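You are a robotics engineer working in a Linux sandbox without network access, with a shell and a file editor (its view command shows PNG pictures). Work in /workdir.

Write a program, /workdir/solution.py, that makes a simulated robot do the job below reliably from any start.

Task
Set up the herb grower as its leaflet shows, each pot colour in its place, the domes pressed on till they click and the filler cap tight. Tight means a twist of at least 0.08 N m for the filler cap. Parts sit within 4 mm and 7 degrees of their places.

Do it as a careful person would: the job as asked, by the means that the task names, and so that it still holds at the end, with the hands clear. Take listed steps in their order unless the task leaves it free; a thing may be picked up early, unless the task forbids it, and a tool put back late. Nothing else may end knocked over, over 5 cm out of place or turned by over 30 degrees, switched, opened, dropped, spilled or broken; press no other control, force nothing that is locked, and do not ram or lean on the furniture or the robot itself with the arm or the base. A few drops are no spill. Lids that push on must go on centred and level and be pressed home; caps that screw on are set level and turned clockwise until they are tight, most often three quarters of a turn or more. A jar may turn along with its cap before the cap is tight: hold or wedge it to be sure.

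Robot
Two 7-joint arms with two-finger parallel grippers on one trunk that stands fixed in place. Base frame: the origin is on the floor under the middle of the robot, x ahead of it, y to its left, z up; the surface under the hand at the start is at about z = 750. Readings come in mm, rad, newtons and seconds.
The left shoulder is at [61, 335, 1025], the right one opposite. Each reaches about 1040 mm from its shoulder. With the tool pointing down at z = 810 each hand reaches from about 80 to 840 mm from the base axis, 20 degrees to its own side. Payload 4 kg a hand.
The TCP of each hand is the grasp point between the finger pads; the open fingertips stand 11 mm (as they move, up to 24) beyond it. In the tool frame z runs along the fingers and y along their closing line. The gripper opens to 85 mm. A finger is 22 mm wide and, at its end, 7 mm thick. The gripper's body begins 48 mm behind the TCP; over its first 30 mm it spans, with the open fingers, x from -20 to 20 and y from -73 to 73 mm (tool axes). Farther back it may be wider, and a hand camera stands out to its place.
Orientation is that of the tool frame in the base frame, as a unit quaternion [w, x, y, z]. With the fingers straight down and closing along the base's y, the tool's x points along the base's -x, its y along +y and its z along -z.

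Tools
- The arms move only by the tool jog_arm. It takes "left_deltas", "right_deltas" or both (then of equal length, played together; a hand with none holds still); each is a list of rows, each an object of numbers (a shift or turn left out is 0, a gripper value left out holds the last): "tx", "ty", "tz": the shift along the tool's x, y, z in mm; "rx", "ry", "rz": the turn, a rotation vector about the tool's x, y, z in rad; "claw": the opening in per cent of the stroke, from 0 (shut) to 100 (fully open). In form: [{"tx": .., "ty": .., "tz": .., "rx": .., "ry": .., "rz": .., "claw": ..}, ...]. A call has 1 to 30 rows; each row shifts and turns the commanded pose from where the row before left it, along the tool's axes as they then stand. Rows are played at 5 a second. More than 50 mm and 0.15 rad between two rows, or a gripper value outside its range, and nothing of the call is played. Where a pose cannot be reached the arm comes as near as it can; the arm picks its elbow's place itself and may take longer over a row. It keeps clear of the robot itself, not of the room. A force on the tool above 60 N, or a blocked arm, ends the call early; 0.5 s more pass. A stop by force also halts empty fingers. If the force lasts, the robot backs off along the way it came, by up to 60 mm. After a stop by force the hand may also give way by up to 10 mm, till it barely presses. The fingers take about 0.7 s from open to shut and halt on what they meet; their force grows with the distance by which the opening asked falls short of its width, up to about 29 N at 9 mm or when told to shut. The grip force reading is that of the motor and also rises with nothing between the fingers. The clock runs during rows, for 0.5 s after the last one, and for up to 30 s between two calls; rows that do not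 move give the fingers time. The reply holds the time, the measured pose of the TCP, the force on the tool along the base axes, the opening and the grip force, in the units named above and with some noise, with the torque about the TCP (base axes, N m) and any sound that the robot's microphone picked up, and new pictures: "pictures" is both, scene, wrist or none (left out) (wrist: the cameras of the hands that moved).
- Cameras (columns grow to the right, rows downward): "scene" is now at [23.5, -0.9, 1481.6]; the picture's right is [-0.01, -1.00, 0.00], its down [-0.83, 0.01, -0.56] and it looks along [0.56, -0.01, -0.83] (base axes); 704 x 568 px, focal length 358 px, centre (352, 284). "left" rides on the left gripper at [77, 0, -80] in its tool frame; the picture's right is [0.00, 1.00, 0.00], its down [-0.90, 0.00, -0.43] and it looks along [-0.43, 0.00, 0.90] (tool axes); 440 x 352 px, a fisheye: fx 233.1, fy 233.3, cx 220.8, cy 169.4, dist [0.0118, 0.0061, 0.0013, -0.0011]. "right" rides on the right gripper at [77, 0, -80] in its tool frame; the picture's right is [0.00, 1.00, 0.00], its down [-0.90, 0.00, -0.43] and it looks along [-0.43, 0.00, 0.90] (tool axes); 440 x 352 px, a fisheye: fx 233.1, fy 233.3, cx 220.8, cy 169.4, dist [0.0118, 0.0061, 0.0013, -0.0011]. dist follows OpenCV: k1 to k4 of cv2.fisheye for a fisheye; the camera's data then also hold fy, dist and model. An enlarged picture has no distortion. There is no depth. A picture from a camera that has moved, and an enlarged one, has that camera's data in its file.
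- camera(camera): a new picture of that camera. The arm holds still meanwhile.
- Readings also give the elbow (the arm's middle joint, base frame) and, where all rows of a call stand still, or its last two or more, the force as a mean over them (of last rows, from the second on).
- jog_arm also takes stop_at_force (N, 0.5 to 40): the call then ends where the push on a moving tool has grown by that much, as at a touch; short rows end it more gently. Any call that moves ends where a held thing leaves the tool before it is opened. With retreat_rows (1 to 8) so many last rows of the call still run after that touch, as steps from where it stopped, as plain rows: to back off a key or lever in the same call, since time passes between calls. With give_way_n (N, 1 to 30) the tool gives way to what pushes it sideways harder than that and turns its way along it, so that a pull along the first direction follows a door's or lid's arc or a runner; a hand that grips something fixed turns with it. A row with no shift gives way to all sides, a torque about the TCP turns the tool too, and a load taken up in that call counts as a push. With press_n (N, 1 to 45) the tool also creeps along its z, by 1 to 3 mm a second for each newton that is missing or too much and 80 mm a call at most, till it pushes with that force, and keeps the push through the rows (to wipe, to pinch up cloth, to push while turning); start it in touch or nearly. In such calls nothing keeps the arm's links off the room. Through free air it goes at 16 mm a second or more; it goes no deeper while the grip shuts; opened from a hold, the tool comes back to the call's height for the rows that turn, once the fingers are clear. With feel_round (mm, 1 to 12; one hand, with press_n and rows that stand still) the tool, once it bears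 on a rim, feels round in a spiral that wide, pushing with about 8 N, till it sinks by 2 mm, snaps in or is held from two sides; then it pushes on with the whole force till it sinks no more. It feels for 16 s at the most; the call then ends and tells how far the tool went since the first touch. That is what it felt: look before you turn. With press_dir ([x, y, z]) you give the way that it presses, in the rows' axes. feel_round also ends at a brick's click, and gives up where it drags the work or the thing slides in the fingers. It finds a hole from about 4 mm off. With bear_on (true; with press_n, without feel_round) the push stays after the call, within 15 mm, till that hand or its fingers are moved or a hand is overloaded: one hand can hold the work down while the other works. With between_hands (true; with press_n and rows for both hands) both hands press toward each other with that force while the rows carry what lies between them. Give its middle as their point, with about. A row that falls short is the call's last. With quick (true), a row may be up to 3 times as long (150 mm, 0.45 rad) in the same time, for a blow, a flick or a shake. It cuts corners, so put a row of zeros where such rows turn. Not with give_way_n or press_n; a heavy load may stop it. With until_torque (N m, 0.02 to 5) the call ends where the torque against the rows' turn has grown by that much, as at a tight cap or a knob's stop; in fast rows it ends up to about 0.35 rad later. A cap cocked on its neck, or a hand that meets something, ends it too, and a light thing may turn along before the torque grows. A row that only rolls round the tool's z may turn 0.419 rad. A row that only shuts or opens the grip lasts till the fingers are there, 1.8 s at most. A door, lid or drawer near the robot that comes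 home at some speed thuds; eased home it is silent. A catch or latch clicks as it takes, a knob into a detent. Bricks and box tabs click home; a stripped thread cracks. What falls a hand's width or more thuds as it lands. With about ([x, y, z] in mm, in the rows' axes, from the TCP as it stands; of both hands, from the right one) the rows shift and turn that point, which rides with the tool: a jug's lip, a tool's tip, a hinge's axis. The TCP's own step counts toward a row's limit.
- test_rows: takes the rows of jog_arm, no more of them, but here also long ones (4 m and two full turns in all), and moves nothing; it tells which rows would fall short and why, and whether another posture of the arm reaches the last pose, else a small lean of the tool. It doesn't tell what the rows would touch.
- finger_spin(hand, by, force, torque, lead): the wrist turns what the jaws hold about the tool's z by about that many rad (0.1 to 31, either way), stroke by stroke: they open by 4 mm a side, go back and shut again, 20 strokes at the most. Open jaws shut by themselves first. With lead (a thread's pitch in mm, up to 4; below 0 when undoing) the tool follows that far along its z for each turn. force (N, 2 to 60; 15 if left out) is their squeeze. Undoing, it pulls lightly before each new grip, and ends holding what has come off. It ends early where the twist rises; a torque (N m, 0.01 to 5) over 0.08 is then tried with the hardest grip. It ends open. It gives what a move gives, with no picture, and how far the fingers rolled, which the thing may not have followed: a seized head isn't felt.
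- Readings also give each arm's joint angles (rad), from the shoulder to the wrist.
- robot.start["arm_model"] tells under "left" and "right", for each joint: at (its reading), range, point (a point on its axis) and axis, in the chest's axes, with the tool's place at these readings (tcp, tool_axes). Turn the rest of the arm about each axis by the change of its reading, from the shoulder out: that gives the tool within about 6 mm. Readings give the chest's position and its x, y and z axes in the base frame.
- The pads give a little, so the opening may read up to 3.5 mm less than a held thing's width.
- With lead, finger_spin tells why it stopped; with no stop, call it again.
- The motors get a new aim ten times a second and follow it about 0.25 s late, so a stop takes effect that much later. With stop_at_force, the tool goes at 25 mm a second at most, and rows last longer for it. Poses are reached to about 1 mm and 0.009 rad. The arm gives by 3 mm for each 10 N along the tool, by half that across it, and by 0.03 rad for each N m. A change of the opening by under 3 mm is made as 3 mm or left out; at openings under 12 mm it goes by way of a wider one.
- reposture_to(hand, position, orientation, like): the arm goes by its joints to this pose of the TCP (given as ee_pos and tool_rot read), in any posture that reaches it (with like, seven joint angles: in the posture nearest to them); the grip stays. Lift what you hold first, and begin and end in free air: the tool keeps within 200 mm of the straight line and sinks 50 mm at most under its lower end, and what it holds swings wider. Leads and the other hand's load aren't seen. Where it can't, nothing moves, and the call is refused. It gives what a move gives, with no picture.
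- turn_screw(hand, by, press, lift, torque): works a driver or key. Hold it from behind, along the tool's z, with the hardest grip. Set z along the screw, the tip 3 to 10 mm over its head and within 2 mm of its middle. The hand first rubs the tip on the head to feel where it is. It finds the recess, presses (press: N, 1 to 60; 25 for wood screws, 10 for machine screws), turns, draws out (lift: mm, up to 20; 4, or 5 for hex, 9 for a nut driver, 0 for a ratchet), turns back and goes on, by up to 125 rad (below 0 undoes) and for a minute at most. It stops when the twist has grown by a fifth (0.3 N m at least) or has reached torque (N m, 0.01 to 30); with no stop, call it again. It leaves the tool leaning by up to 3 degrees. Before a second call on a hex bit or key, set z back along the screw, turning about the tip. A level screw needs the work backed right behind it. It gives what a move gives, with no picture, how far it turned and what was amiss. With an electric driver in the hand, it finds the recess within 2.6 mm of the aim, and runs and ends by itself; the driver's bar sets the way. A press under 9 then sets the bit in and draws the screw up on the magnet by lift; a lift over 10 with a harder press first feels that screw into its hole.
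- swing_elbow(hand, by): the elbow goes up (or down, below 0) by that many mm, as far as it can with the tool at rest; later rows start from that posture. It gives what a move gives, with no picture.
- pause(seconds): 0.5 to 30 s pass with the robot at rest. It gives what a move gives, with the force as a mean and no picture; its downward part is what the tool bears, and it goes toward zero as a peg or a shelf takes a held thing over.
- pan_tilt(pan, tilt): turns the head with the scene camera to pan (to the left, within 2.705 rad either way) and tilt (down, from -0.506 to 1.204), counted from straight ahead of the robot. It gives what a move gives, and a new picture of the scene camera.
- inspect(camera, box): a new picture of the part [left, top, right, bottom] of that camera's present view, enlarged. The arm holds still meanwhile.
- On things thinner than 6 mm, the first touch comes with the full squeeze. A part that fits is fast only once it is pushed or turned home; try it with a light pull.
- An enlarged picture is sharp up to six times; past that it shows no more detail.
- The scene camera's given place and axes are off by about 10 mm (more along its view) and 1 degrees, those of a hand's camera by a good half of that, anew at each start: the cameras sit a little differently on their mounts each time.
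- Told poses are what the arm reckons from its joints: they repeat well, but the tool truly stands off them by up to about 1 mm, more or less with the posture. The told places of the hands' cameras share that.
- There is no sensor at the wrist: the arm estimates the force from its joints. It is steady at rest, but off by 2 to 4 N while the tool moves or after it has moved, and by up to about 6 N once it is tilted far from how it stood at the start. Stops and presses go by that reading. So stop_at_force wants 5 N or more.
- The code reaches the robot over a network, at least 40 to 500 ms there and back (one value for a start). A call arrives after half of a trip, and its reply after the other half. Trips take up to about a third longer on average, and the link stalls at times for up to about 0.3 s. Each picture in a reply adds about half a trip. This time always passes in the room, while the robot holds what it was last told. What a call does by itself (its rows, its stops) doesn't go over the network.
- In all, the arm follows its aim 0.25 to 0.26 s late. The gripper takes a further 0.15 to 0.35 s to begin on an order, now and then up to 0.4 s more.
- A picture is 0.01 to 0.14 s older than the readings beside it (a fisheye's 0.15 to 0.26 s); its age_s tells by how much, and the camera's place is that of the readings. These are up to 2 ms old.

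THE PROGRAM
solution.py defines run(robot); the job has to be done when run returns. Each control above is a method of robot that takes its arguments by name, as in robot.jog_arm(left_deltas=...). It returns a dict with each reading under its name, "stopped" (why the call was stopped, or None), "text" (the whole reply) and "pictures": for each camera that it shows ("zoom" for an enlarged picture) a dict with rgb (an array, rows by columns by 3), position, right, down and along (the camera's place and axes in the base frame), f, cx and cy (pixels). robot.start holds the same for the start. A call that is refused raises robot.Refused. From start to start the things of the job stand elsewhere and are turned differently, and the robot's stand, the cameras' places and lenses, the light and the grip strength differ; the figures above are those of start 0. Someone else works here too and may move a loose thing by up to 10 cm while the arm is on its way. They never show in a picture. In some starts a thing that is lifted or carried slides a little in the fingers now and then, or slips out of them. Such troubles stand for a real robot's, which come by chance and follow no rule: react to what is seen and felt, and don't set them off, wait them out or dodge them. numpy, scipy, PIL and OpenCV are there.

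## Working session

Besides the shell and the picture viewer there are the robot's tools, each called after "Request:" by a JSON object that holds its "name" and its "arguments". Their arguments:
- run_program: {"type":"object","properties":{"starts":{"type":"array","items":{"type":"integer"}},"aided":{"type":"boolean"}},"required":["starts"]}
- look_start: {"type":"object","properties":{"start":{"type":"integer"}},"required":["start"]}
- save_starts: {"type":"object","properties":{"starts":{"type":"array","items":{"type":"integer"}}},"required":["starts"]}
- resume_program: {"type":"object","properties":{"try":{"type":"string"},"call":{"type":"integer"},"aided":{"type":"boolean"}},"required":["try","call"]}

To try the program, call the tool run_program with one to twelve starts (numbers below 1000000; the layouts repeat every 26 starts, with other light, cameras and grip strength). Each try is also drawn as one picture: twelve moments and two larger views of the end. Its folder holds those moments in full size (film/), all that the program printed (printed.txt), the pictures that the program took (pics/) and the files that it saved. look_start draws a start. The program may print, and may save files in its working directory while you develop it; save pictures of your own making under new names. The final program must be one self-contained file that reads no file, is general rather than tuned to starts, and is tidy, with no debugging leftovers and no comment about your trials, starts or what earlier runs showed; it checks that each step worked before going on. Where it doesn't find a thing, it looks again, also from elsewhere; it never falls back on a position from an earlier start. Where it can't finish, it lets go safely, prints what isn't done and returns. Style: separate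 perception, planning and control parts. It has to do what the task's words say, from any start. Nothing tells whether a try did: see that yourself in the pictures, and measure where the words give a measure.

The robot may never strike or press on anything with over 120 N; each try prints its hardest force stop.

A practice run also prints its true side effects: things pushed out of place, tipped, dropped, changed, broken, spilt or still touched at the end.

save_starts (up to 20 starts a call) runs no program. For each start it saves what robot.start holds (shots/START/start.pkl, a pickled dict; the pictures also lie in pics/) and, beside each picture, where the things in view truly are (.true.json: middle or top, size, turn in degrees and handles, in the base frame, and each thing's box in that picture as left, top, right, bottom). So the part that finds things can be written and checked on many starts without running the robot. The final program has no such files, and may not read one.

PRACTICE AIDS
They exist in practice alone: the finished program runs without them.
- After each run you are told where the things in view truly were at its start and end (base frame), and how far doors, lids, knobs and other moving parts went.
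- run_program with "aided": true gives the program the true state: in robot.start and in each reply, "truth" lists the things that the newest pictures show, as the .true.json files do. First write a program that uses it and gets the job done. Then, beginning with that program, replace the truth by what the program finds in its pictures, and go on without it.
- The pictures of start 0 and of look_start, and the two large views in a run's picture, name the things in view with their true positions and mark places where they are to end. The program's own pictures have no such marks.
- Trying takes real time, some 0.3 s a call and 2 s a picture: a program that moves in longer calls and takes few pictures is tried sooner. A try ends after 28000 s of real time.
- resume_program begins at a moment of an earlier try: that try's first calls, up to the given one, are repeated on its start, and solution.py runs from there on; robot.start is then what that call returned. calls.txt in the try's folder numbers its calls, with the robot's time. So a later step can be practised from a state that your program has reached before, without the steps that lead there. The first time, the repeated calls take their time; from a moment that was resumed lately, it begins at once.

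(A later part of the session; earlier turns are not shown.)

View /workdir/tmp/m.png

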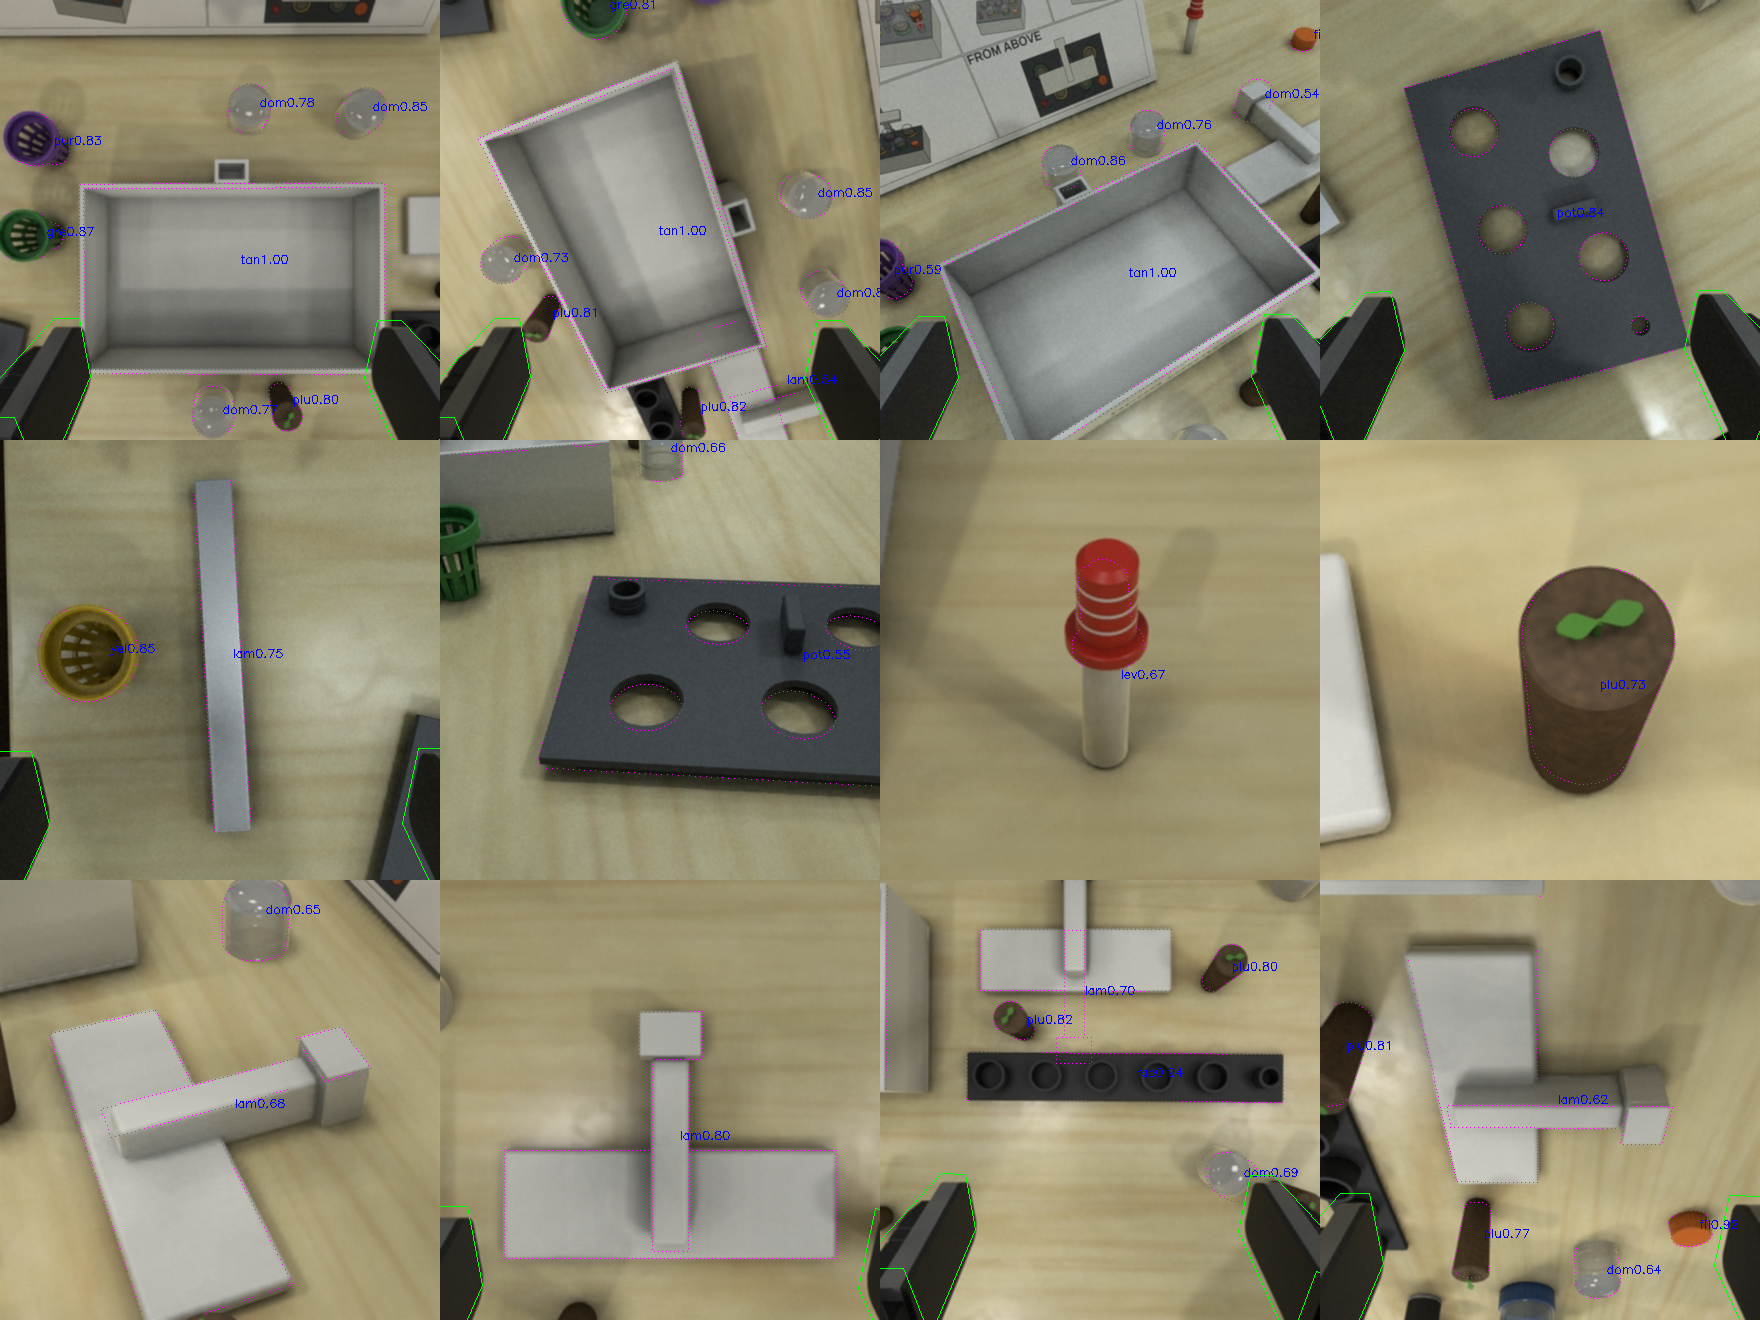

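```bash
cd /workdir && ls -la . dev runs && cat dev/p0_geometry.py dev/p1_kit.py
```

```text
.:
total 64
drwxr-xr-x  8 agent agent 4096 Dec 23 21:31 .
drwxr-xr-x 22 root  root  4096 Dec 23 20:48 ..
-rw-r--r--  1 agent agent  790 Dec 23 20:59 alltruth.py
-rw-r--r--  1 agent agent 2587 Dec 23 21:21 col.py
drwxr-xr-x  2 agent agent 4096 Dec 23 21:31 dev
-rw-r--r--  1 agent agent 2741 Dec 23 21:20 meas.py
-rw-r--r--  1 agent agent 3536 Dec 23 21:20 meas2.py
-rw-r--r--  1 agent agent  879 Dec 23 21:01 mont.py
drwxr-xr-x  2 agent agent 4096 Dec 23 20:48 pics
drwxr-xr-x 13 agent agent 4096 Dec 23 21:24 runs
drwxr-xr-x 30 agent agent 4096 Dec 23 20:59 shots
-rw-r--r--  1 agent agent 6837 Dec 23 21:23 solution.py
drwxr-xr-x  3 agent agent 4096 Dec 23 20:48 start0
-rw-r--r--  1 agent agent 1121 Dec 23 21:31 t1.py
drwxr-xr-x  2 agent agent 4096 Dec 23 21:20 tmp

dev:
total 68
drwxr-xr-x 2 agent agent  4096 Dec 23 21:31 .
drwxr-xr-x 8 agent agent  4096 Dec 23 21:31 ..
-rw-r--r-- 1 agent agent  1630 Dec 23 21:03 e1.py
-rw-r--r-- 1 agent agent   683 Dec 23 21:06 e2.py
-rw-r--r-- 1 agent agent  2692 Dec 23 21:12 e3.py
-rw-r--r-- 1 agent agent  2206 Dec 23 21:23 e4.py
-rw-r--r-- 1 agent agent  4631 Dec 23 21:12 lib0.py
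-rw-r--r-- 1 agent agent  1179 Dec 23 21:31 load.py
-rw-r--r-- 1 agent agent  2576 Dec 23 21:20 p0_geometry.py
-rw-r--r-- 1 agent agent  7303 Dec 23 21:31 p1_kit.py
-rw-r--r-- 1 agent agent 20438 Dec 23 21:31 p2_perception.py

runs:
total 52
drwxr-xr-x 13 agent agent 4096 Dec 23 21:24 .
drwxr-xr-x  8 agent agent 4096 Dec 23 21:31 ..
drwxr-xr-x  3 agent agent 4096 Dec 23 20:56 002_start1
drwxr-xr-x  4 agent agent 4096 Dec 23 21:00 004_start0
drwxr-xr-x  4 agent agent 4096 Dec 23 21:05 005_start0
drwxr-xr-x  4 agent agent 4096 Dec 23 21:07 006_start1
drwxr-xr-x  4 agent agent 4096 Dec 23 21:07 006_start2
drwxr-xr-x  4 agent agent 4096 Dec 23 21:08 006_start3
drwxr-xr-x  4 agent agent 4096 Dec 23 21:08 006_start4
drwxr-xr-x  4 agent agent 4096 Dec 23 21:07 006_start5
drwxr-xr-x  4 agent agent 4096 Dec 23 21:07 006_start9
drwxr-xr-x  4 agent agent 4096 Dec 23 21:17 007_start0
drwxr-xr-x  4 agent agent 4096 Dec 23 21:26 008_start0
"""Sets up the herb grower as its leaflet shows.

The parts of this file, in order: geometry, the kit, perception, planning, control, the job.
Lengths are in mm and angles in rad; the base frame has x ahead, y to the left and z up.
"""
import cv2
import numpy as np
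from scipy.spatial.transform import Rotation

# ======================================================================================
# Geometry
# ======================================================================================

X, Y, Z = np.eye(3)
DEG = np.pi / 180


def turn(vector):
    """The rotation matrix of a rotation vector."""
    return cv2.Rodrigues(np.asarray(vector, float))[0]


def turn_vector(matrix):
    return Rotation.from_matrix(matrix).as_rotvec()


def unit(vector):
    return vector / (np.linalg.norm(vector, axis=-1, keepdims=True) + 1e-12)


def length(vector):
    return float(np.linalg.norm(vector))


def wrap(angle):
    return (angle + np.pi) % (2 * np.pi) - np.pi


def bearing(vector):
    return float(np.arctan2(vector[1], vector[0]))


def angle_between(a, b):
    return float(np.arctan2(length(np.cross(a, b)), a @ b))


def turn_onto(a, b):
    """The least rotation that takes direction a to direction b."""
    return turn(unit(np.cross(a, b)) * angle_between(a, b))


class Pose:
    """A rigid transform; `@` chains poses and calling it moves points."""

    def __init__(self, p=(0, 0, 0), R=np.eye(3)):
        self.p = np.array(p, float)
        self.R = np.array(R, float)

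    def __matmul__(self, other):
        return Pose(self.R @ other.p + self.p, self.R @ other.R)

    def __call__(self, points):
        return np.asarray(points, float) @ self.R.T + self.p

    def inverse(self):
        return Pose(-self.R.T @ self.p, self.R.T)

    def shifted(self, by):
        return Pose(self.p + by, self.R)

    def moved(self, twist, pivot):
        """Shifted by twist[:3] and turned by twist[3:] about the point `pivot`."""
        R = turn(twist[3:])
        return Pose(R @ (self.p - pivot) + pivot + twist[:3], R @ self.R)


def flat_pose(x, y, z, yaw=0.0):
    return Pose((x, y, z), turn(Z * yaw))


def box(xs, ys, zs):
    """The corners of a box."""
    return np.array([(x, y, z) for x in xs for y in ys for z in zs], float)


def lathe(profile, at=(0, 0), sides=48):
    """The vertices of a round convex solid from its (radius, height) pairs."""
    a = np.arange(sides) * 2 * np.pi / sides
    return np.vstack([np.c_[at[0] + r * np.cos(a), at[1] + r * np.sin(a), np.full(sides, float(z))]
                      for r, z in profile])


# ======================================================================================
# The kit: the shapes of its parts, and their places as the leaflet shows them
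# ======================================================================================

TABLE = 750.0


class Grip:
    """Where a part may be held, in the part's own frame."""

    def __init__(self, point, width, bite, floor, axis=None):
        self.point = np.array(point, float)     # midway between the pads
        self.width = width
        self.bite = bite                        # how far the fingertips reach past the point
        self.floor = floor                      # on the upright part, the fingers stay above this height
        self.axis = axis                        # the closing line; None for any line across a round part


class Kind:
    """A kind of part. Its frame has z up and the origin under the part as it stands when mounted."""

    def __init__(self, name, colour, solids, count=1, marks=None, holes=(), grips=(), rests=None,
                 is_round=False, shading=None):
        self.name, self.colour, self.count = name, colour, count
        self.solids = solids                    # convex pieces that make up its body
        self.marks = marks or solids            # convex pieces whose outline shows in pictures
        self.holes = holes                      # pairs of the upper and lower edge of each hole
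        self.grips = grips
        self.is_round = is_round
        self.shading = shading                  # +1 / -1: its marks are lighter / darker than what borders them
        self.rests = rests or [np.eye(3)]       # the attitudes in which it can lie, the likeliest first
        self.points = np.vstack(solids)
        self.middle = (self.points.min(0) + self.points.max(0)) / 2
        self.size = float(np.ptp(self.points, axis=0).max())


def lying(rise):
    """The attitude of a round part on its side, its top end raised by this angle."""
    return turn(Y * (np.pi / 2 - rise))


def plate(xs, ys, z):
    return box(xs, ys, (z,))


def pot_kind(colour, count):
    return Kind(colour + ' pot', colour, [lathe([(13, 0), (17.5, 42)]), lathe([(22, 42), (22, 51)])], count,
                grips=[Grip((0, 0, 46), 44, 10, 30)], rests=[np.eye(3), lying(12 * DEG), turn(Y * np.pi)],
                is_round=True)


POTS = {'green': pot_kind('green', 2), 'yellow': pot_kind('yellow', 2), 'purple': pot_kind('purple', 1)}
PLUG = Kind('plug', 'brown', [lathe([(10, 0), (12.5, 48)])], 5, grips=[Grip((0, 0, 42), 24.5, 9, 28)],
            rests=[np.eye(3), lying(3 * DEG)], is_round=True)
DOME = Kind('dome', 'clear', [lathe([(19, 0), (19, 24), (17.5, 29), (14, 33), (8, 36), (0, 37)])], 5,
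            grips=[Grip((0, 0, 19), 38, 10, 9)], rests=[np.eye(3), lying(0)], is_round=True)
CAP = Kind('filler cap', 'orange', [lathe([(15, 0), (15, 14)])], grips=[Grip((0, 0, 8), 30, 6, 2.5)], is_round=True)
FLOAT_TOP = [lathe([(10.5, 50), (10.5, 53)]), lathe([(7.5, 53), (7.5, 77), (5, 80)])]
FLOAT = Kind('level float', 'red', [lathe([(6, 0), (6, 50)])] + FLOAT_TOP, marks=FLOAT_TOP,
             grips=[Grip((0, 0, 67), 15, 10, 56)], rests=[np.eye(3), lying(5 * DEG)], is_round=True)
POLE = Kind('lamp pole', 'grey', [box((-6, 6), (-10, 10), (0, 190))], shading=+1, rests=[lying(0)],
            marks=[box((-6,), (-10, 10), (0, 190))], grips=[Grip((0, 0, 150), 20, 5, 0, Y)])
LAMP = Kind('lamp', 'grey', [box((-111, -56), (-85, 85), (0, 8)), box((-102, -11), (-8.5, 8.5), (8, 26)),
                             box((-11, 11), (-14.5, 14.5), (2, 32))], shading=+1,
            marks=[plate((-111, -56), (-85, 85), 8), plate((-102, -11), (-8.5, 8.5), 26),
                   plate((-11, 11), (-14.5, 14.5), 32)],
            grips=[Grip((-66, 0, 18), 17, 9, 9.5, Y), Grip((-83.5, 24, 4), 55, 3, 1, X),
                   Grip((-83.5, -24, 4), 55, 3, 1, X)])

# The deck's frame is the tank's but for its height: x runs to the back, where the socket is, and y to the left.
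DECK_LIP, DECK_TOP = 8.0, 12.0
POT_PLACES = [('green', (35, 75)), ('purple', (35, 0)), ('yellow', (35, -75)),
              ('yellow', (-32, 40)), ('green', (-32, -40))]
FLOAT_PLACE, CAP_PLACE = (-44, 96), (-44, -96)
DECK_HOLES = [(18.2, place) for _, place in POT_PLACES] + [(6.8, FLOAT_PLACE)]
DECK = Kind('pot deck', 'dark', [box((-75, 75), (-120, 120), (DECK_LIP, DECK_TOP)),
                                 box((-71, 71), (-116, 116), (0, DECK_LIP)), box((-35, -5), (-4, 4), (DECK_TOP, 31)),
                                 lathe([(11, DECK_TOP), (11, 24)], CAP_PLACE)], shading=-1,
            marks=[box((-75, 75), (-120, 120), (DECK_LIP, DECK_TOP))], grips=[Grip((-20, 0, 23), 8, 10, 13.5, Y)],
            holes=[(lathe([(r, DECK_TOP)], at), lathe([(r, DECK_LIP)], at)) for r, at in DECK_HOLES])
TANK_RIM, SOCKET_X, SOCKET_TOP, SOCKET_FLOOR = 70.0, 84.5, 74.0, 30.0
TANK = Kind('tank', 'grey', [box((-75, 75), (-120, 120), (0, TANK_RIM)), box((75, 94), (-13.3, 13.3), (0, SOCKET_TOP))],
            marks=[plate((-75, 75), (-120, 120), TANK_RIM)], shading=+1,
            holes=[(plate((-71.5, 71.5), (-116.5, 116.5), TANK_RIM),) * 2])
RACK = Kind('rack', 'dark', [box((-21.5, 21.5), (-142, 142), (0, 5))] +
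            [lathe([(14, 5), (14, 18)], (0, y), 12) for y in (122, 72, 22, -28, -78)] +
            [lathe([(10, 5), (10, 25)], (0, -126), 12)],
            marks=[box((-21.5, 21.5), (-142, 142), (0, 5))], shading=-1)

SMALL_KINDS = list(POTS.values()) + [PLUG, CAP, FLOAT, DOME]
LARGE_KINDS = [DECK, LAMP, POLE, RACK]


class Thing:
    """One part, where it is believed to be."""

    def __init__(self, kind, pose, score=1.0):
        self.kind, self.pose, self.score = kind, pose, score

    @property
    def middle(self):
        return self.pose(self.kind.middle)

    @property
    def upright(self):
        return self.pose.R[2, 2] > 0.9

    def solids(self):
        return [self.pose(solid) for solid in self.kind.solids]


def resting(kind, attitude, yaw, xy, floor):
    """The pose of a part that rests on a level floor with its middle over xy."""
    R = turn(Z * yaw) @ attitude
    middle = R @ kind.middle
    return Pose((xy[0] - middle[0], xy[1] - middle[1], floor - (kind.points @ R[2]).min()), R)


# ---- The hand, in the tool frame -------------------------------------------------------

STROKE = 85.0
CAMERA = Pose((77, 0, -80), np.array([[0, -0.9032, -0.4293], [1, 0, 0], [0, -0.4293, 0.9032]]))


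def tip_reach(gap):
    """How far the fingertips stand beyond the TCP at this opening; they swing on links."""
    return float(np.sqrt(57.15 ** 2 - (gap / 2 - 5.2) ** 2) - 32.8)


def finger_solids(gap):
    half, tip = gap / 2, tip_reach(gap)
    finger = np.vstack([plate((-11, 11), (half, half + 7), tip), plate((-11, 11), (half, half + 13), tip - 36)])
    link = np.vstack([plate((-14, 14), (half, half + 16), tip - 36), plate((-20, 20), (half - 4, half + 31), tip - 50),
                      plate((-20, 20), (0, max(half + 31, 50)), -78)])
    return [finger, finger * (1, -1, 1), link, link * (1, -1, 1), box((-20, 20), (-38, 38), (-78, -48))]


HAND_BODY = [lathe([(36, -76), (46, -135), (47, -310)], sides=16), box((-64, -35), (-22, 22), (-128, -68)),
             box((35, 104), (-17, 17), (-114, -72)), box((35, 84), (-50, 50), (-168, -122))]
```

```bash
cd /workdir && cat dev/p2_perception.py
```

```text
# ======================================================================================
# Perception
# ======================================================================================

def ramp(value, low, high):
    """0 at `low`, 1 at `high` and beyond; `high` may be the smaller one."""
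    return np.clip((value - low) / (high - low), 0, 1)


def disc(radius):
    size = 2 * max(1, int(round(radius))) + 1
    return cv2.getStructuringElement(cv2.MORPH_ELLIPSE, (size, size))


def log_colour(rgb):
    """Brightness, red over green and blue over green, as logarithms."""
    value = np.log(cv2.GaussianBlur(rgb.astype(np.float32), (0, 0), 0.8) + 6)
    return np.stack([value.mean(-1), value[..., 0] - value[..., 1], value[..., 2] - value[..., 1]], -1)


def wood_colour(rgb):
    """The log colour of the table top in a wide picture: the reference for that camera's colours."""
    colour = log_colour(rgb).reshape(-1, 3)
    light, red, blue = colour.T
    return np.median(colour[(light > 4.2) & (abs(red - 0.07) < 0.15) & (blue > -0.6) & (blue < -0.13)], axis=0)


def fill(mask, pixels, value=1):
    """Paints the convex hull of some pixels."""
    hull = cv2.convexHull(np.round(np.clip(pixels, -1e4, 1e4) * 16).astype(np.int32))
    cv2.fillConvexPoly(mask, hull, value, cv2.LINE_8, 4)


def sample(image, pixels):
    pixels = pixels.astype(np.float32)
    return cv2.remap(image, pixels[..., 0], pixels[..., 1], cv2.INTER_LINEAR, borderMode=cv2.BORDER_REPLICATE)


class Camera:
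    """What has been learnt about one camera: its colour cast and how it sits off its told place."""

    def __init__(self, name, rgb):
        self.name = name
        self.wood = wood_colour(rgb)
        self.mount = np.zeros(6)


class View:
    """A picture without distortion, with the place that it was taken from."""

    def __init__(self, picture, camera, blind=()):
        u, _, v = np.linalg.svd(np.array([picture['right'], picture['down'], picture['along']]).T)
        self.told = Pose(picture['position'], u @ v)
        self.camera = camera
        self.f = picture['f']
        self.centre = np.array([picture['cx'], picture['cy']]) - 0.5
        self.rgb = cv2.GaussianBlur(picture['rgb'].astype(np.float32), (0, 0), 0.6)
        self.colour = log_colour(picture['rgb']) - camera.wood
        self.shape = self.rgb.shape[:2]
        self.blind = list(blind)                # solids of the robot that stand in the view
        self._likeness = {}

    def eye(self, mount=None):
        mount = self.camera.mount if mount is None else mount
        return self.told @ Pose(mount[:3], turn(mount[3:]))

    def project(self, points, mount=None):
        local = self.eye(mount).inverse()(points)
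        return local[..., :2] / np.maximum(local[..., 2:], 5) * self.f + self.centre

    def unproject(self, pixel, z):
        eye = self.eye()
        ray = eye.R @ np.r_[(np.asarray(pixel) - self.centre) / self.f, 1]
        return eye.p + ray * (z - eye.p[2]) / min(ray[2], -1e-3)

    def scale(self, point):
        """Pixels per mm at a point."""
        return self.f / max(20.0, self.eye().inverse()(point)[2])

    def holds(self, pixels, margin=0):
        return np.all((pixels >= margin) & (pixels <= np.array(self.shape[::-1]) - 1 - margin), axis=-1)

    def cover(self, solids, grow=0):
        """The mask of the pixels that some solids cover."""
        mask = np.zeros(self.shape, np.uint8)
        for solid in solids:
            fill(mask, self.project(solid))
        return (cv2.dilate(mask, disc(grow)) if grow else mask) > 0

    def hidden(self, solids=()):
        """The pixels behind the robot's hand or behind these solids."""
        return self.cover(self.blind, self.f / 90) | self.cover(solids, 2)

    def likeness(self, colour):
        """For each pixel, from 0 to 1, how much it looks like this colour."""
        if colour not in self._likeness:
            self._likeness[colour] = self._compute_likeness(colour).astype(np.float32)
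        return self._likeness[colour]

    def _compute_likeness(self, colour):
        light, red, blue = np.moveaxis(self.colour, -1, 0)
        plain = ramp(red, 0.1, 0.05) * ramp(red, -0.3, -0.2) * ramp(blue, 0.55, 0.42)
        if colour == 'green':
            return ramp(red, -0.18, -0.32) * ramp(blue, 0.35, 0.2)
        if colour == 'yellow':
            return ramp(blue, -0.2, -0.4) * ramp(red, -0.15, -0.05) * ramp(red, 0.42, 0.3)
        if colour == 'purple':
            return ramp(blue, 0.45, 0.65) * ramp(red, 0.02, 0.14)
        if colour == 'orange':
            return ramp(red, 0.28, 0.42) * ramp(blue + 0.4 * red, 0.02, -0.1)
        if colour == 'red':
            return ramp(red, 0.35, 0.6) * ramp(blue + 0.4 * red, -0.05, 0.1) * ramp(blue, 0.55, 0.4)
        if colour == 'brown':
            return (ramp(red, 0.04, 0.09) * ramp(red, 0.45, 0.33) * ramp(light, -0.05, -0.25)
                    * ramp(blue, -0.42, -0.28) * ramp(blue, 0.3, 0.18))
        if colour == 'dark':
            return plain * ramp(blue, 0.08, 0.16) * ramp(light, -0.25, -0.45)
        if colour == 'grey':
            return plain * ramp(blue, 0.11, 0.18) * ramp(light, -0.5, -0.3)
        if colour == 'wood':
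            return ramp(red, -0.13, -0.08) * ramp(red, 0.4, 0.3) * ramp(blue, -0.3, -0.2) * ramp(blue, 0.19, 0.14)
        return plain * ramp(light, -0.7, -0.45) * ramp(self._narrow(blue), 0.04, 0.12)

    def _narrow(self, channel):
        """What stands out of a channel over no more than a dome's width: not glare, nor large grey things."""
        radius = 26 * self.scale(self.unproject(np.array(self.shape[::-1]) / 2, TABLE + 30))
        step = max(1, int(radius / 8))
        small = cv2.resize(np.maximum(channel, -0.02), None, fx=1 / step, fy=1 / step, interpolation=cv2.INTER_AREA)
        broad = cv2.morphologyEx(small, cv2.MORPH_OPEN, disc(radius / step))
        return channel - cv2.resize(broad, self.shape[::-1])


# ---- Fitting a shape to the edges in pictures ----------------------------------------------

def contour(view, pose, solid, spacing=4.0):
    """Points of a convex solid along its outline in a view, with the outward directions in the picture."""
    pixels = view.project(pose(solid))
    order = cv2.convexHull(pixels.astype(np.float32), returnPoints=False)[:, 0]
    start, end = order, np.roll(order, -1)
    sides = pixels[end] - pixels[start]
    lengths = np.linalg.norm(sides, axis=1) + 1e-9
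    ends = np.cumsum(lengths)
    along = np.linspace(0, ends[-1], int(np.clip(ends[-1] / spacing, 16, 240)), endpoint=False)
    side = np.searchsorted(ends, along, 'right')
    share = 1 - (ends[side] - along) / lengths[side]
    points = solid[start[side]] + share[:, None] * (solid[end[side]] - solid[start[side]])
    normals = unit(sides[side][:, ::-1] * (1, -1))
    normals *= np.sign(np.sum(normals * (view.project(pose(points)) - pixels[order].mean(0)), axis=1))[:, None]
    return points, normals


def depth_inside(pixels, corners):
    """How many pixels deep some pixels lie inside the convex hull of the corners."""
    hull = cv2.convexHull(corners.astype(np.float32))
    return np.array([cv2.pointPolygonTest(hull, (float(u), float(v)), True) for u, v in pixels])


def outline(view, kind, pose, hidden):
    """The points of a part that should show as edges in a view, with their outward directions."""
    found = []
    for index, mark in enumerate(kind.marks):
        points, normals = contour(view, pose, mark)
        pixels = view.project(pose(points))
        flat = np.ptp(mark[:, 2]) == 0
        covers = kind.solids[index + 1:len(kind.marks)] if flat else kind.marks[:index] + kind.marks[index + 1:]
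        keep = np.ones(len(points), bool)
        for cover in covers:
            keep &= depth_inside(pixels, view.project(pose(cover))) < -1
        found.append((points[keep], normals[keep]))
    for upper, lower in kind.holes:
        for edge, other in [(upper, lower)] if upper is lower else [(upper, lower), (lower, upper)]:
            points, normals = contour(view, pose, edge)
            keep = depth_inside(view.project(pose(points)), view.project(pose(other))) > -0.05
            found.append((points[keep], -normals[keep]))
    points, normals = (np.vstack(column) for column in zip(*found))
    pixels = view.project(pose(points))
    keep = view.holds(pixels, 4) & (view.eye().inverse()(pose(points))[:, 2] > 20)
    keep[keep] = ~hidden[tuple(np.round(pixels[keep]).astype(int).T[::-1])]
    return points[keep], normals[keep]


class Edges:
    """The edges found in one view near where a part's outline is expected."""

    def __init__(self, view, kind, pose, hidden, reach):
        self.view = view
        points, normals = outline(view, kind, pose, hidden)
        self.expected = len(points)
        if not self.expected:
            self.points, self.normals, self.pixels = points, normals, normals
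            return
        pixels = view.project(pose(points))
        span = int(np.ceil(2 * reach))
        steps = np.arange(-span - 5, span + 6) / 2
        lines = pixels[:, None] + normals[:, None] * steps[None, :, None]
        slope = np.gradient(sample(view.rgb, lines), 0.5, axis=1)
        if kind.shading:
            strength = np.maximum(0, -kind.shading * slope[..., 2 if kind.shading > 0 else 1])
            weight = np.ones_like(strength)
        else:
            strength = np.linalg.norm(slope, axis=-1) / np.sqrt(3)
            like = sample(view.likeness(kind.colour), lines)
            weight = (0.1 + np.roll(like, 4, axis=1)) * (1 - 0.8 * np.roll(like, -4, axis=1))
        peak = (strength >= np.roll(strength, 1, axis=1)) & (strength >= np.roll(strength, -1, axis=1))
        merit = (np.sqrt(strength) * weight * peak * np.exp(-0.5 * (steps / reach) ** 2))[:, 5:-5]
        rows, best = np.arange(len(points)), merit.argmax(1) + 5
        before, at, after = (strength[rows, best + shift] for shift in (-1, 0, 1))
        offset = steps[best] + 0.25 * (before - after) / np.minimum(before - 2 * at + after, -1e-6)
        keep = (merit.max(1) > 0) & (at > 2.0)
        self.points, self.normals = points[keep], normals[keep]
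        self.pixels = (pixels + normals * offset[:, None])[keep]

    def misses(self, pose, mount=None):
        """How far, in pixels, the outline at this pose lies off the found edges."""
        return np.sum((self.view.project(pose(self.points), mount) - self.pixels) * self.normals, axis=1)


def robust_solve(misses, start, sigma, tolerance):
    """The parameters that best remove the misses, disregarding outliers, held near zero by their sigmas."""
    x = start.copy()
    for _ in range(4):
        now = misses(x)
        slopes = np.array([(misses(x + step) - now) / 0.01 for step in np.diag(sigma * 0.01)]).T
        weighted = slopes.T * (0.5 / (1 + (now / tolerance) ** 2) ** 2)
        x -= sigma * np.linalg.solve(weighted @ slopes + np.eye(len(x)), weighted @ now + x / sigma)
    return x


def agreement(edges, pose):
    """The share of the expected outline that has an edge right on it."""
    hits = sum(np.sum(abs(e.misses(pose)) < max(1.0, 0.35 * e.view.scale(pose.p))) for e in edges)
    return hits / max(20, sum(e.expected for e in edges))


def fit(views, thing, sigma, reach=5.0, axes=np.eye(3), pivot=None, covers=()):
    """The pose at which a part's outline lies on the edges in some views, and how well it does.

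    `sigma` tells how far the part may be off along and about the axes; `covers` are solids that hide it.
    """
    sigma = np.maximum(np.array(sigma, float), 1e-5)
    pivot = thing.middle if pivot is None else pivot
    hidden = [view.hidden(covers) for view in views]

    def posed(x):
        return thing.pose.moved(np.r_[axes @ x[:3], axes @ x[3:]], pivot)

    x = np.zeros(6)
    for share in (1, 0.6, 0.3, 0.15, 0.1):
        reaches = [max(2.0, share * reach * view.scale(thing.middle)) for view in views]
        edges = [Edges(view, thing.kind, posed(x), mask, r) for view, mask, r in zip(views, hidden, reaches)]
        x = robust_solve(lambda x: np.concatenate([e.misses(posed(x)) for e in edges]), x, sigma, max(reaches) / 2.5)
    return posed(x), agreement(edges, posed(x))


def fit_resting(views, thing, reach=5.0, covers=(), height=0.0):
    """Fits a part that can only slide and turn on its support."""
    spins = 0 if thing.kind.is_round and abs(thing.pose.R[2, 2]) > 0.9 else 0.1
    return fit(views, thing, (reach, reach, height, 0, 0, spins), reach, covers=covers)


# ---- Finding parts by colour and silhouette ------------------------------------------------

class Finder:
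    """Matches the silhouettes of one kind of part to the patches of its colour in one view."""

    def __init__(self, view, kind, floor, covers):
        self.view, self.kind, self.floor = view, kind, floor
        scale = view.scale(view.unproject(np.array(view.shape[::-1]) / 2, floor + 20))
        self.shrink = min(1.0, (100 if kind.size > 100 else 36) / (kind.size * scale))
        self.scale = scale * self.shrink
        self.border = int(kind.size * self.scale) + 8
        like = view.likeness(kind.colour)
        if kind.size < 100:
            like = cv2.morphologyEx(like, cv2.MORPH_CLOSE, disc(2.5 * scale))
        self.like = self._shrunk(like, 0)
        self.known = self._shrunk((~view.hidden(covers)).astype(np.float32), 0)
        self.like *= self.known

    def _shrunk(self, image, outside):
        small = cv2.resize(image, None, fx=self.shrink, fy=self.shrink, interpolation=cv2.INTER_AREA)
        return cv2.copyMakeBorder(small, *[self.border] * 4, cv2.BORDER_CONSTANT, value=outside)

    def _project(self, points):
        return (self.view.project(points) + 0.5) * self.shrink - 0.5 + self.border

    def _unproject(self, pixel, z):
        return self.view.unproject((pixel - self.border + 0.5) / self.shrink - 0.5, z)

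    def _silhouette(self, pose):
        """The part's mask, and the pixel at which that mask begins."""
        marks = [self._project(pose(mark)) for mark in self.kind.marks]
        corner = np.floor(np.vstack(marks).min(0)).astype(int) - 5
        size = np.minimum(np.ceil(np.vstack(marks).max(0)).astype(int) + 6 - corner, 400)
        mask = np.zeros(size[::-1], np.uint8)
        for mark in marks:
            fill(mask, mark - corner)
        for upper, _ in self.kind.holes:
            fill(mask, self._project(pose(upper)) - corner, 0)
        return mask, corner

    def _match(self, pose, reach):
        """Slides the silhouette by up to `reach` pixels; gives the best score and the pose there."""
        mask, corner = self._silhouette(pose)
        low = np.maximum(corner - reach, 0)
        high = np.minimum(corner + mask.shape[::-1] + reach, self.like.shape[::-1])
        if np.any(high - low < mask.shape[::-1]) or not mask.any():
            return 0.0, pose
        window = np.s_[low[1]:high[1], low[0]:high[0]]
        like, unknown = self.like[window], 1 - self.known[window]
        inner = mask.astype(np.float32)
        ring = cv2.dilate(inner, disc(4)) - inner
        scores = (cv2.matchTemplate(like + 0.5 * unknown, inner / inner.sum(), cv2.TM_CCORR)
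                  - cv2.matchTemplate(like + 0.1 * unknown, ring / ring.sum(), cv2.TM_CCORR))
        _, score, _, at = cv2.minMaxLoc(scores)
        middle = pose(np.vstack(self.kind.marks).mean(0))
        return score, pose.shifted(self._unproject(self._project(middle) + low + at - corner, middle[2]) - middle)

    def _candidates(self, pixel, attitude):
        steps = 1 if self.kind.is_round and abs(attitude[2, 2]) > 0.9 else 24 if self.kind.is_round else 90
        for yaw in np.arange(steps) * 2 * np.pi / steps:
            pose = resting(self.kind, attitude, yaw, (0, 0), self.floor)
            middle = pose(np.vstack(self.kind.marks).mean(0))
            yield pose.shifted(self._unproject(pixel, middle[2]) - middle)

    def _best(self, pixel, reach):
        best = (0.0, None)
        for rank, attitude in enumerate(self.kind.rests):
            _, pose = max((self._match(pose, reach) for pose in self._candidates(pixel, attitude)), key=lambda m: m[0])
            score, pose = self._match(pose, 3)
            best = max(best, (score - 0.03 * bool(rank), pose), key=lambda m: m[0])
            if best[0] > 0.85:
                break
        return best

    def find(self):
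        """The parts of this kind that the view shows."""
        things = []
        count, labels, stats, _ = cv2.connectedComponentsWithStats((self.like > 0.5).astype(np.uint8))
        for label in range(1, count):
            for _ in range(3):
                pixels = np.argwhere((labels == label) & (self.like > 0.5))[:, ::-1]
                if len(pixels) < 20:
                    break
                area = self._silhouette(next(self._candidates(pixels.mean(0), self.kind.rests[0])))[0].sum()
                if not 0.3 < len(pixels) / max(area, 1) < 5:
                    break
                reach = int(max(5, np.ptp(pixels, axis=0).max() * (0.2 if len(pixels) < 1.3 * area else 0.5)))
                score, pose = self._best(pixels.mean(0), reach)
                if score < 0.55:
                    break
                things.append(Thing(self.kind, pose, score))
                used = np.zeros(self.like.shape, np.uint8)
                for mark in self.kind.marks:
                    fill(used, self._project(pose(mark)))
                used = cv2.dilate(used, disc(1)) > 0
                self.like[used], self.known[used] = 0, 0
        return things


def find_things(view, kind, covers=(), floor=TABLE):
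    """The parts of a kind that a view shows on a floor, each scored by silhouette and edges together."""
    things = []
    for thing in Finder(view, kind, floor, covers).find():
        thing.pose, edges = fit_resting([view], thing, 4.0, covers)
        thing.score = (thing.score + edges) / 2
        if edges > 0.4:
            things.append(thing)
    return things


# ---- The tank, and the cameras' mounts as measured on it --------------------------------------

def find_tank(view, near, reach):
    """The tank within `reach` of a place, by the thin light line of its rim; None if it doesn't show."""
    cell, rim = 1.5, TABLE + TANK_RIM
    steps = np.arange(-reach - 150, reach + 150, cell)
    xs, ys = np.meshgrid(near[0] + steps, near[1] + steps)
    pixels = view.project(np.stack([xs, ys, np.full_like(xs, rim)], -1))
    light = sample(np.log(view.rgb[..., 2] + 6), pixels)
    line = ramp(cv2.morphologyEx(light, cv2.MORPH_TOPHAT, disc(4)), 0.02, 0.12) * view.holds(pixels)
    line = cv2.GaussianBlur((line * sample(view.likeness('grey'), pixels)).astype(np.float32), (0, 0), 1.2)
    best = (0.2, None)
    for yaw in np.arange(-30, 31, 1.5) * DEG:
        template = np.zeros((200, 200), np.float32)
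        corners = flat_pose(0, 0, 0, yaw)(plate((-73.2, 73.2), (-118.2, 118.2), 0))[[0, 1, 3, 2], :2] / cell + 100
        cv2.polylines(template, [np.round(corners).astype(np.int32)], True, 1.0)
        _, score, _, at = cv2.minMaxLoc(cv2.matchTemplate(line, template / template.sum(), cv2.TM_CCORR))
        if score > best[0]:
            best = (score, Thing(TANK, flat_pose(xs[0, at[0] + 100], ys[at[1] + 100, 0], TABLE, yaw), score))
    return best[1]


def calibrate(views, tank):
    """Solves for the tank's pose and for the mounts of the cameras of some views; tells how many views counted."""
    edges = []
    for view in views:
        seen = find_tank(view, tank.middle, 40)
        if seen:
            pose, quality = fit([view], seen, (5, 5, 10, 0.015, 0.015, 0.02), 5.0)
            if quality > 0.5:
                edges.append(Edges(view, TANK, pose, view.hidden(), 2.0))
    cameras = list({e.view.camera.name: e.view.camera for e in edges}.values())
    sigma = np.r_[30, 30, 0.3, 0.05, np.tile([5, 5, 5, 0.012, 0.012, 0.012], len(cameras))]

    def posed(x):
        return tank.pose.moved(np.r_[x[:3], 0, 0, x[3]], tank.pose.p)

    def misses(x):
        return np.concatenate([e.misses(posed(x), x[4:].reshape(-1, 6)[cameras.index(e.view.camera)]) for e in edges])

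    if edges:
        x = np.zeros(len(sigma))
        for tolerance in (100, 10, 3, 1):
            x = robust_solve(misses, x, sigma, tolerance)
        tank.pose = posed(x)
        for camera, mount in zip(cameras, x[4:].reshape(-1, 6)):
            camera.mount = mount
    return [e.view for e in edges]
```

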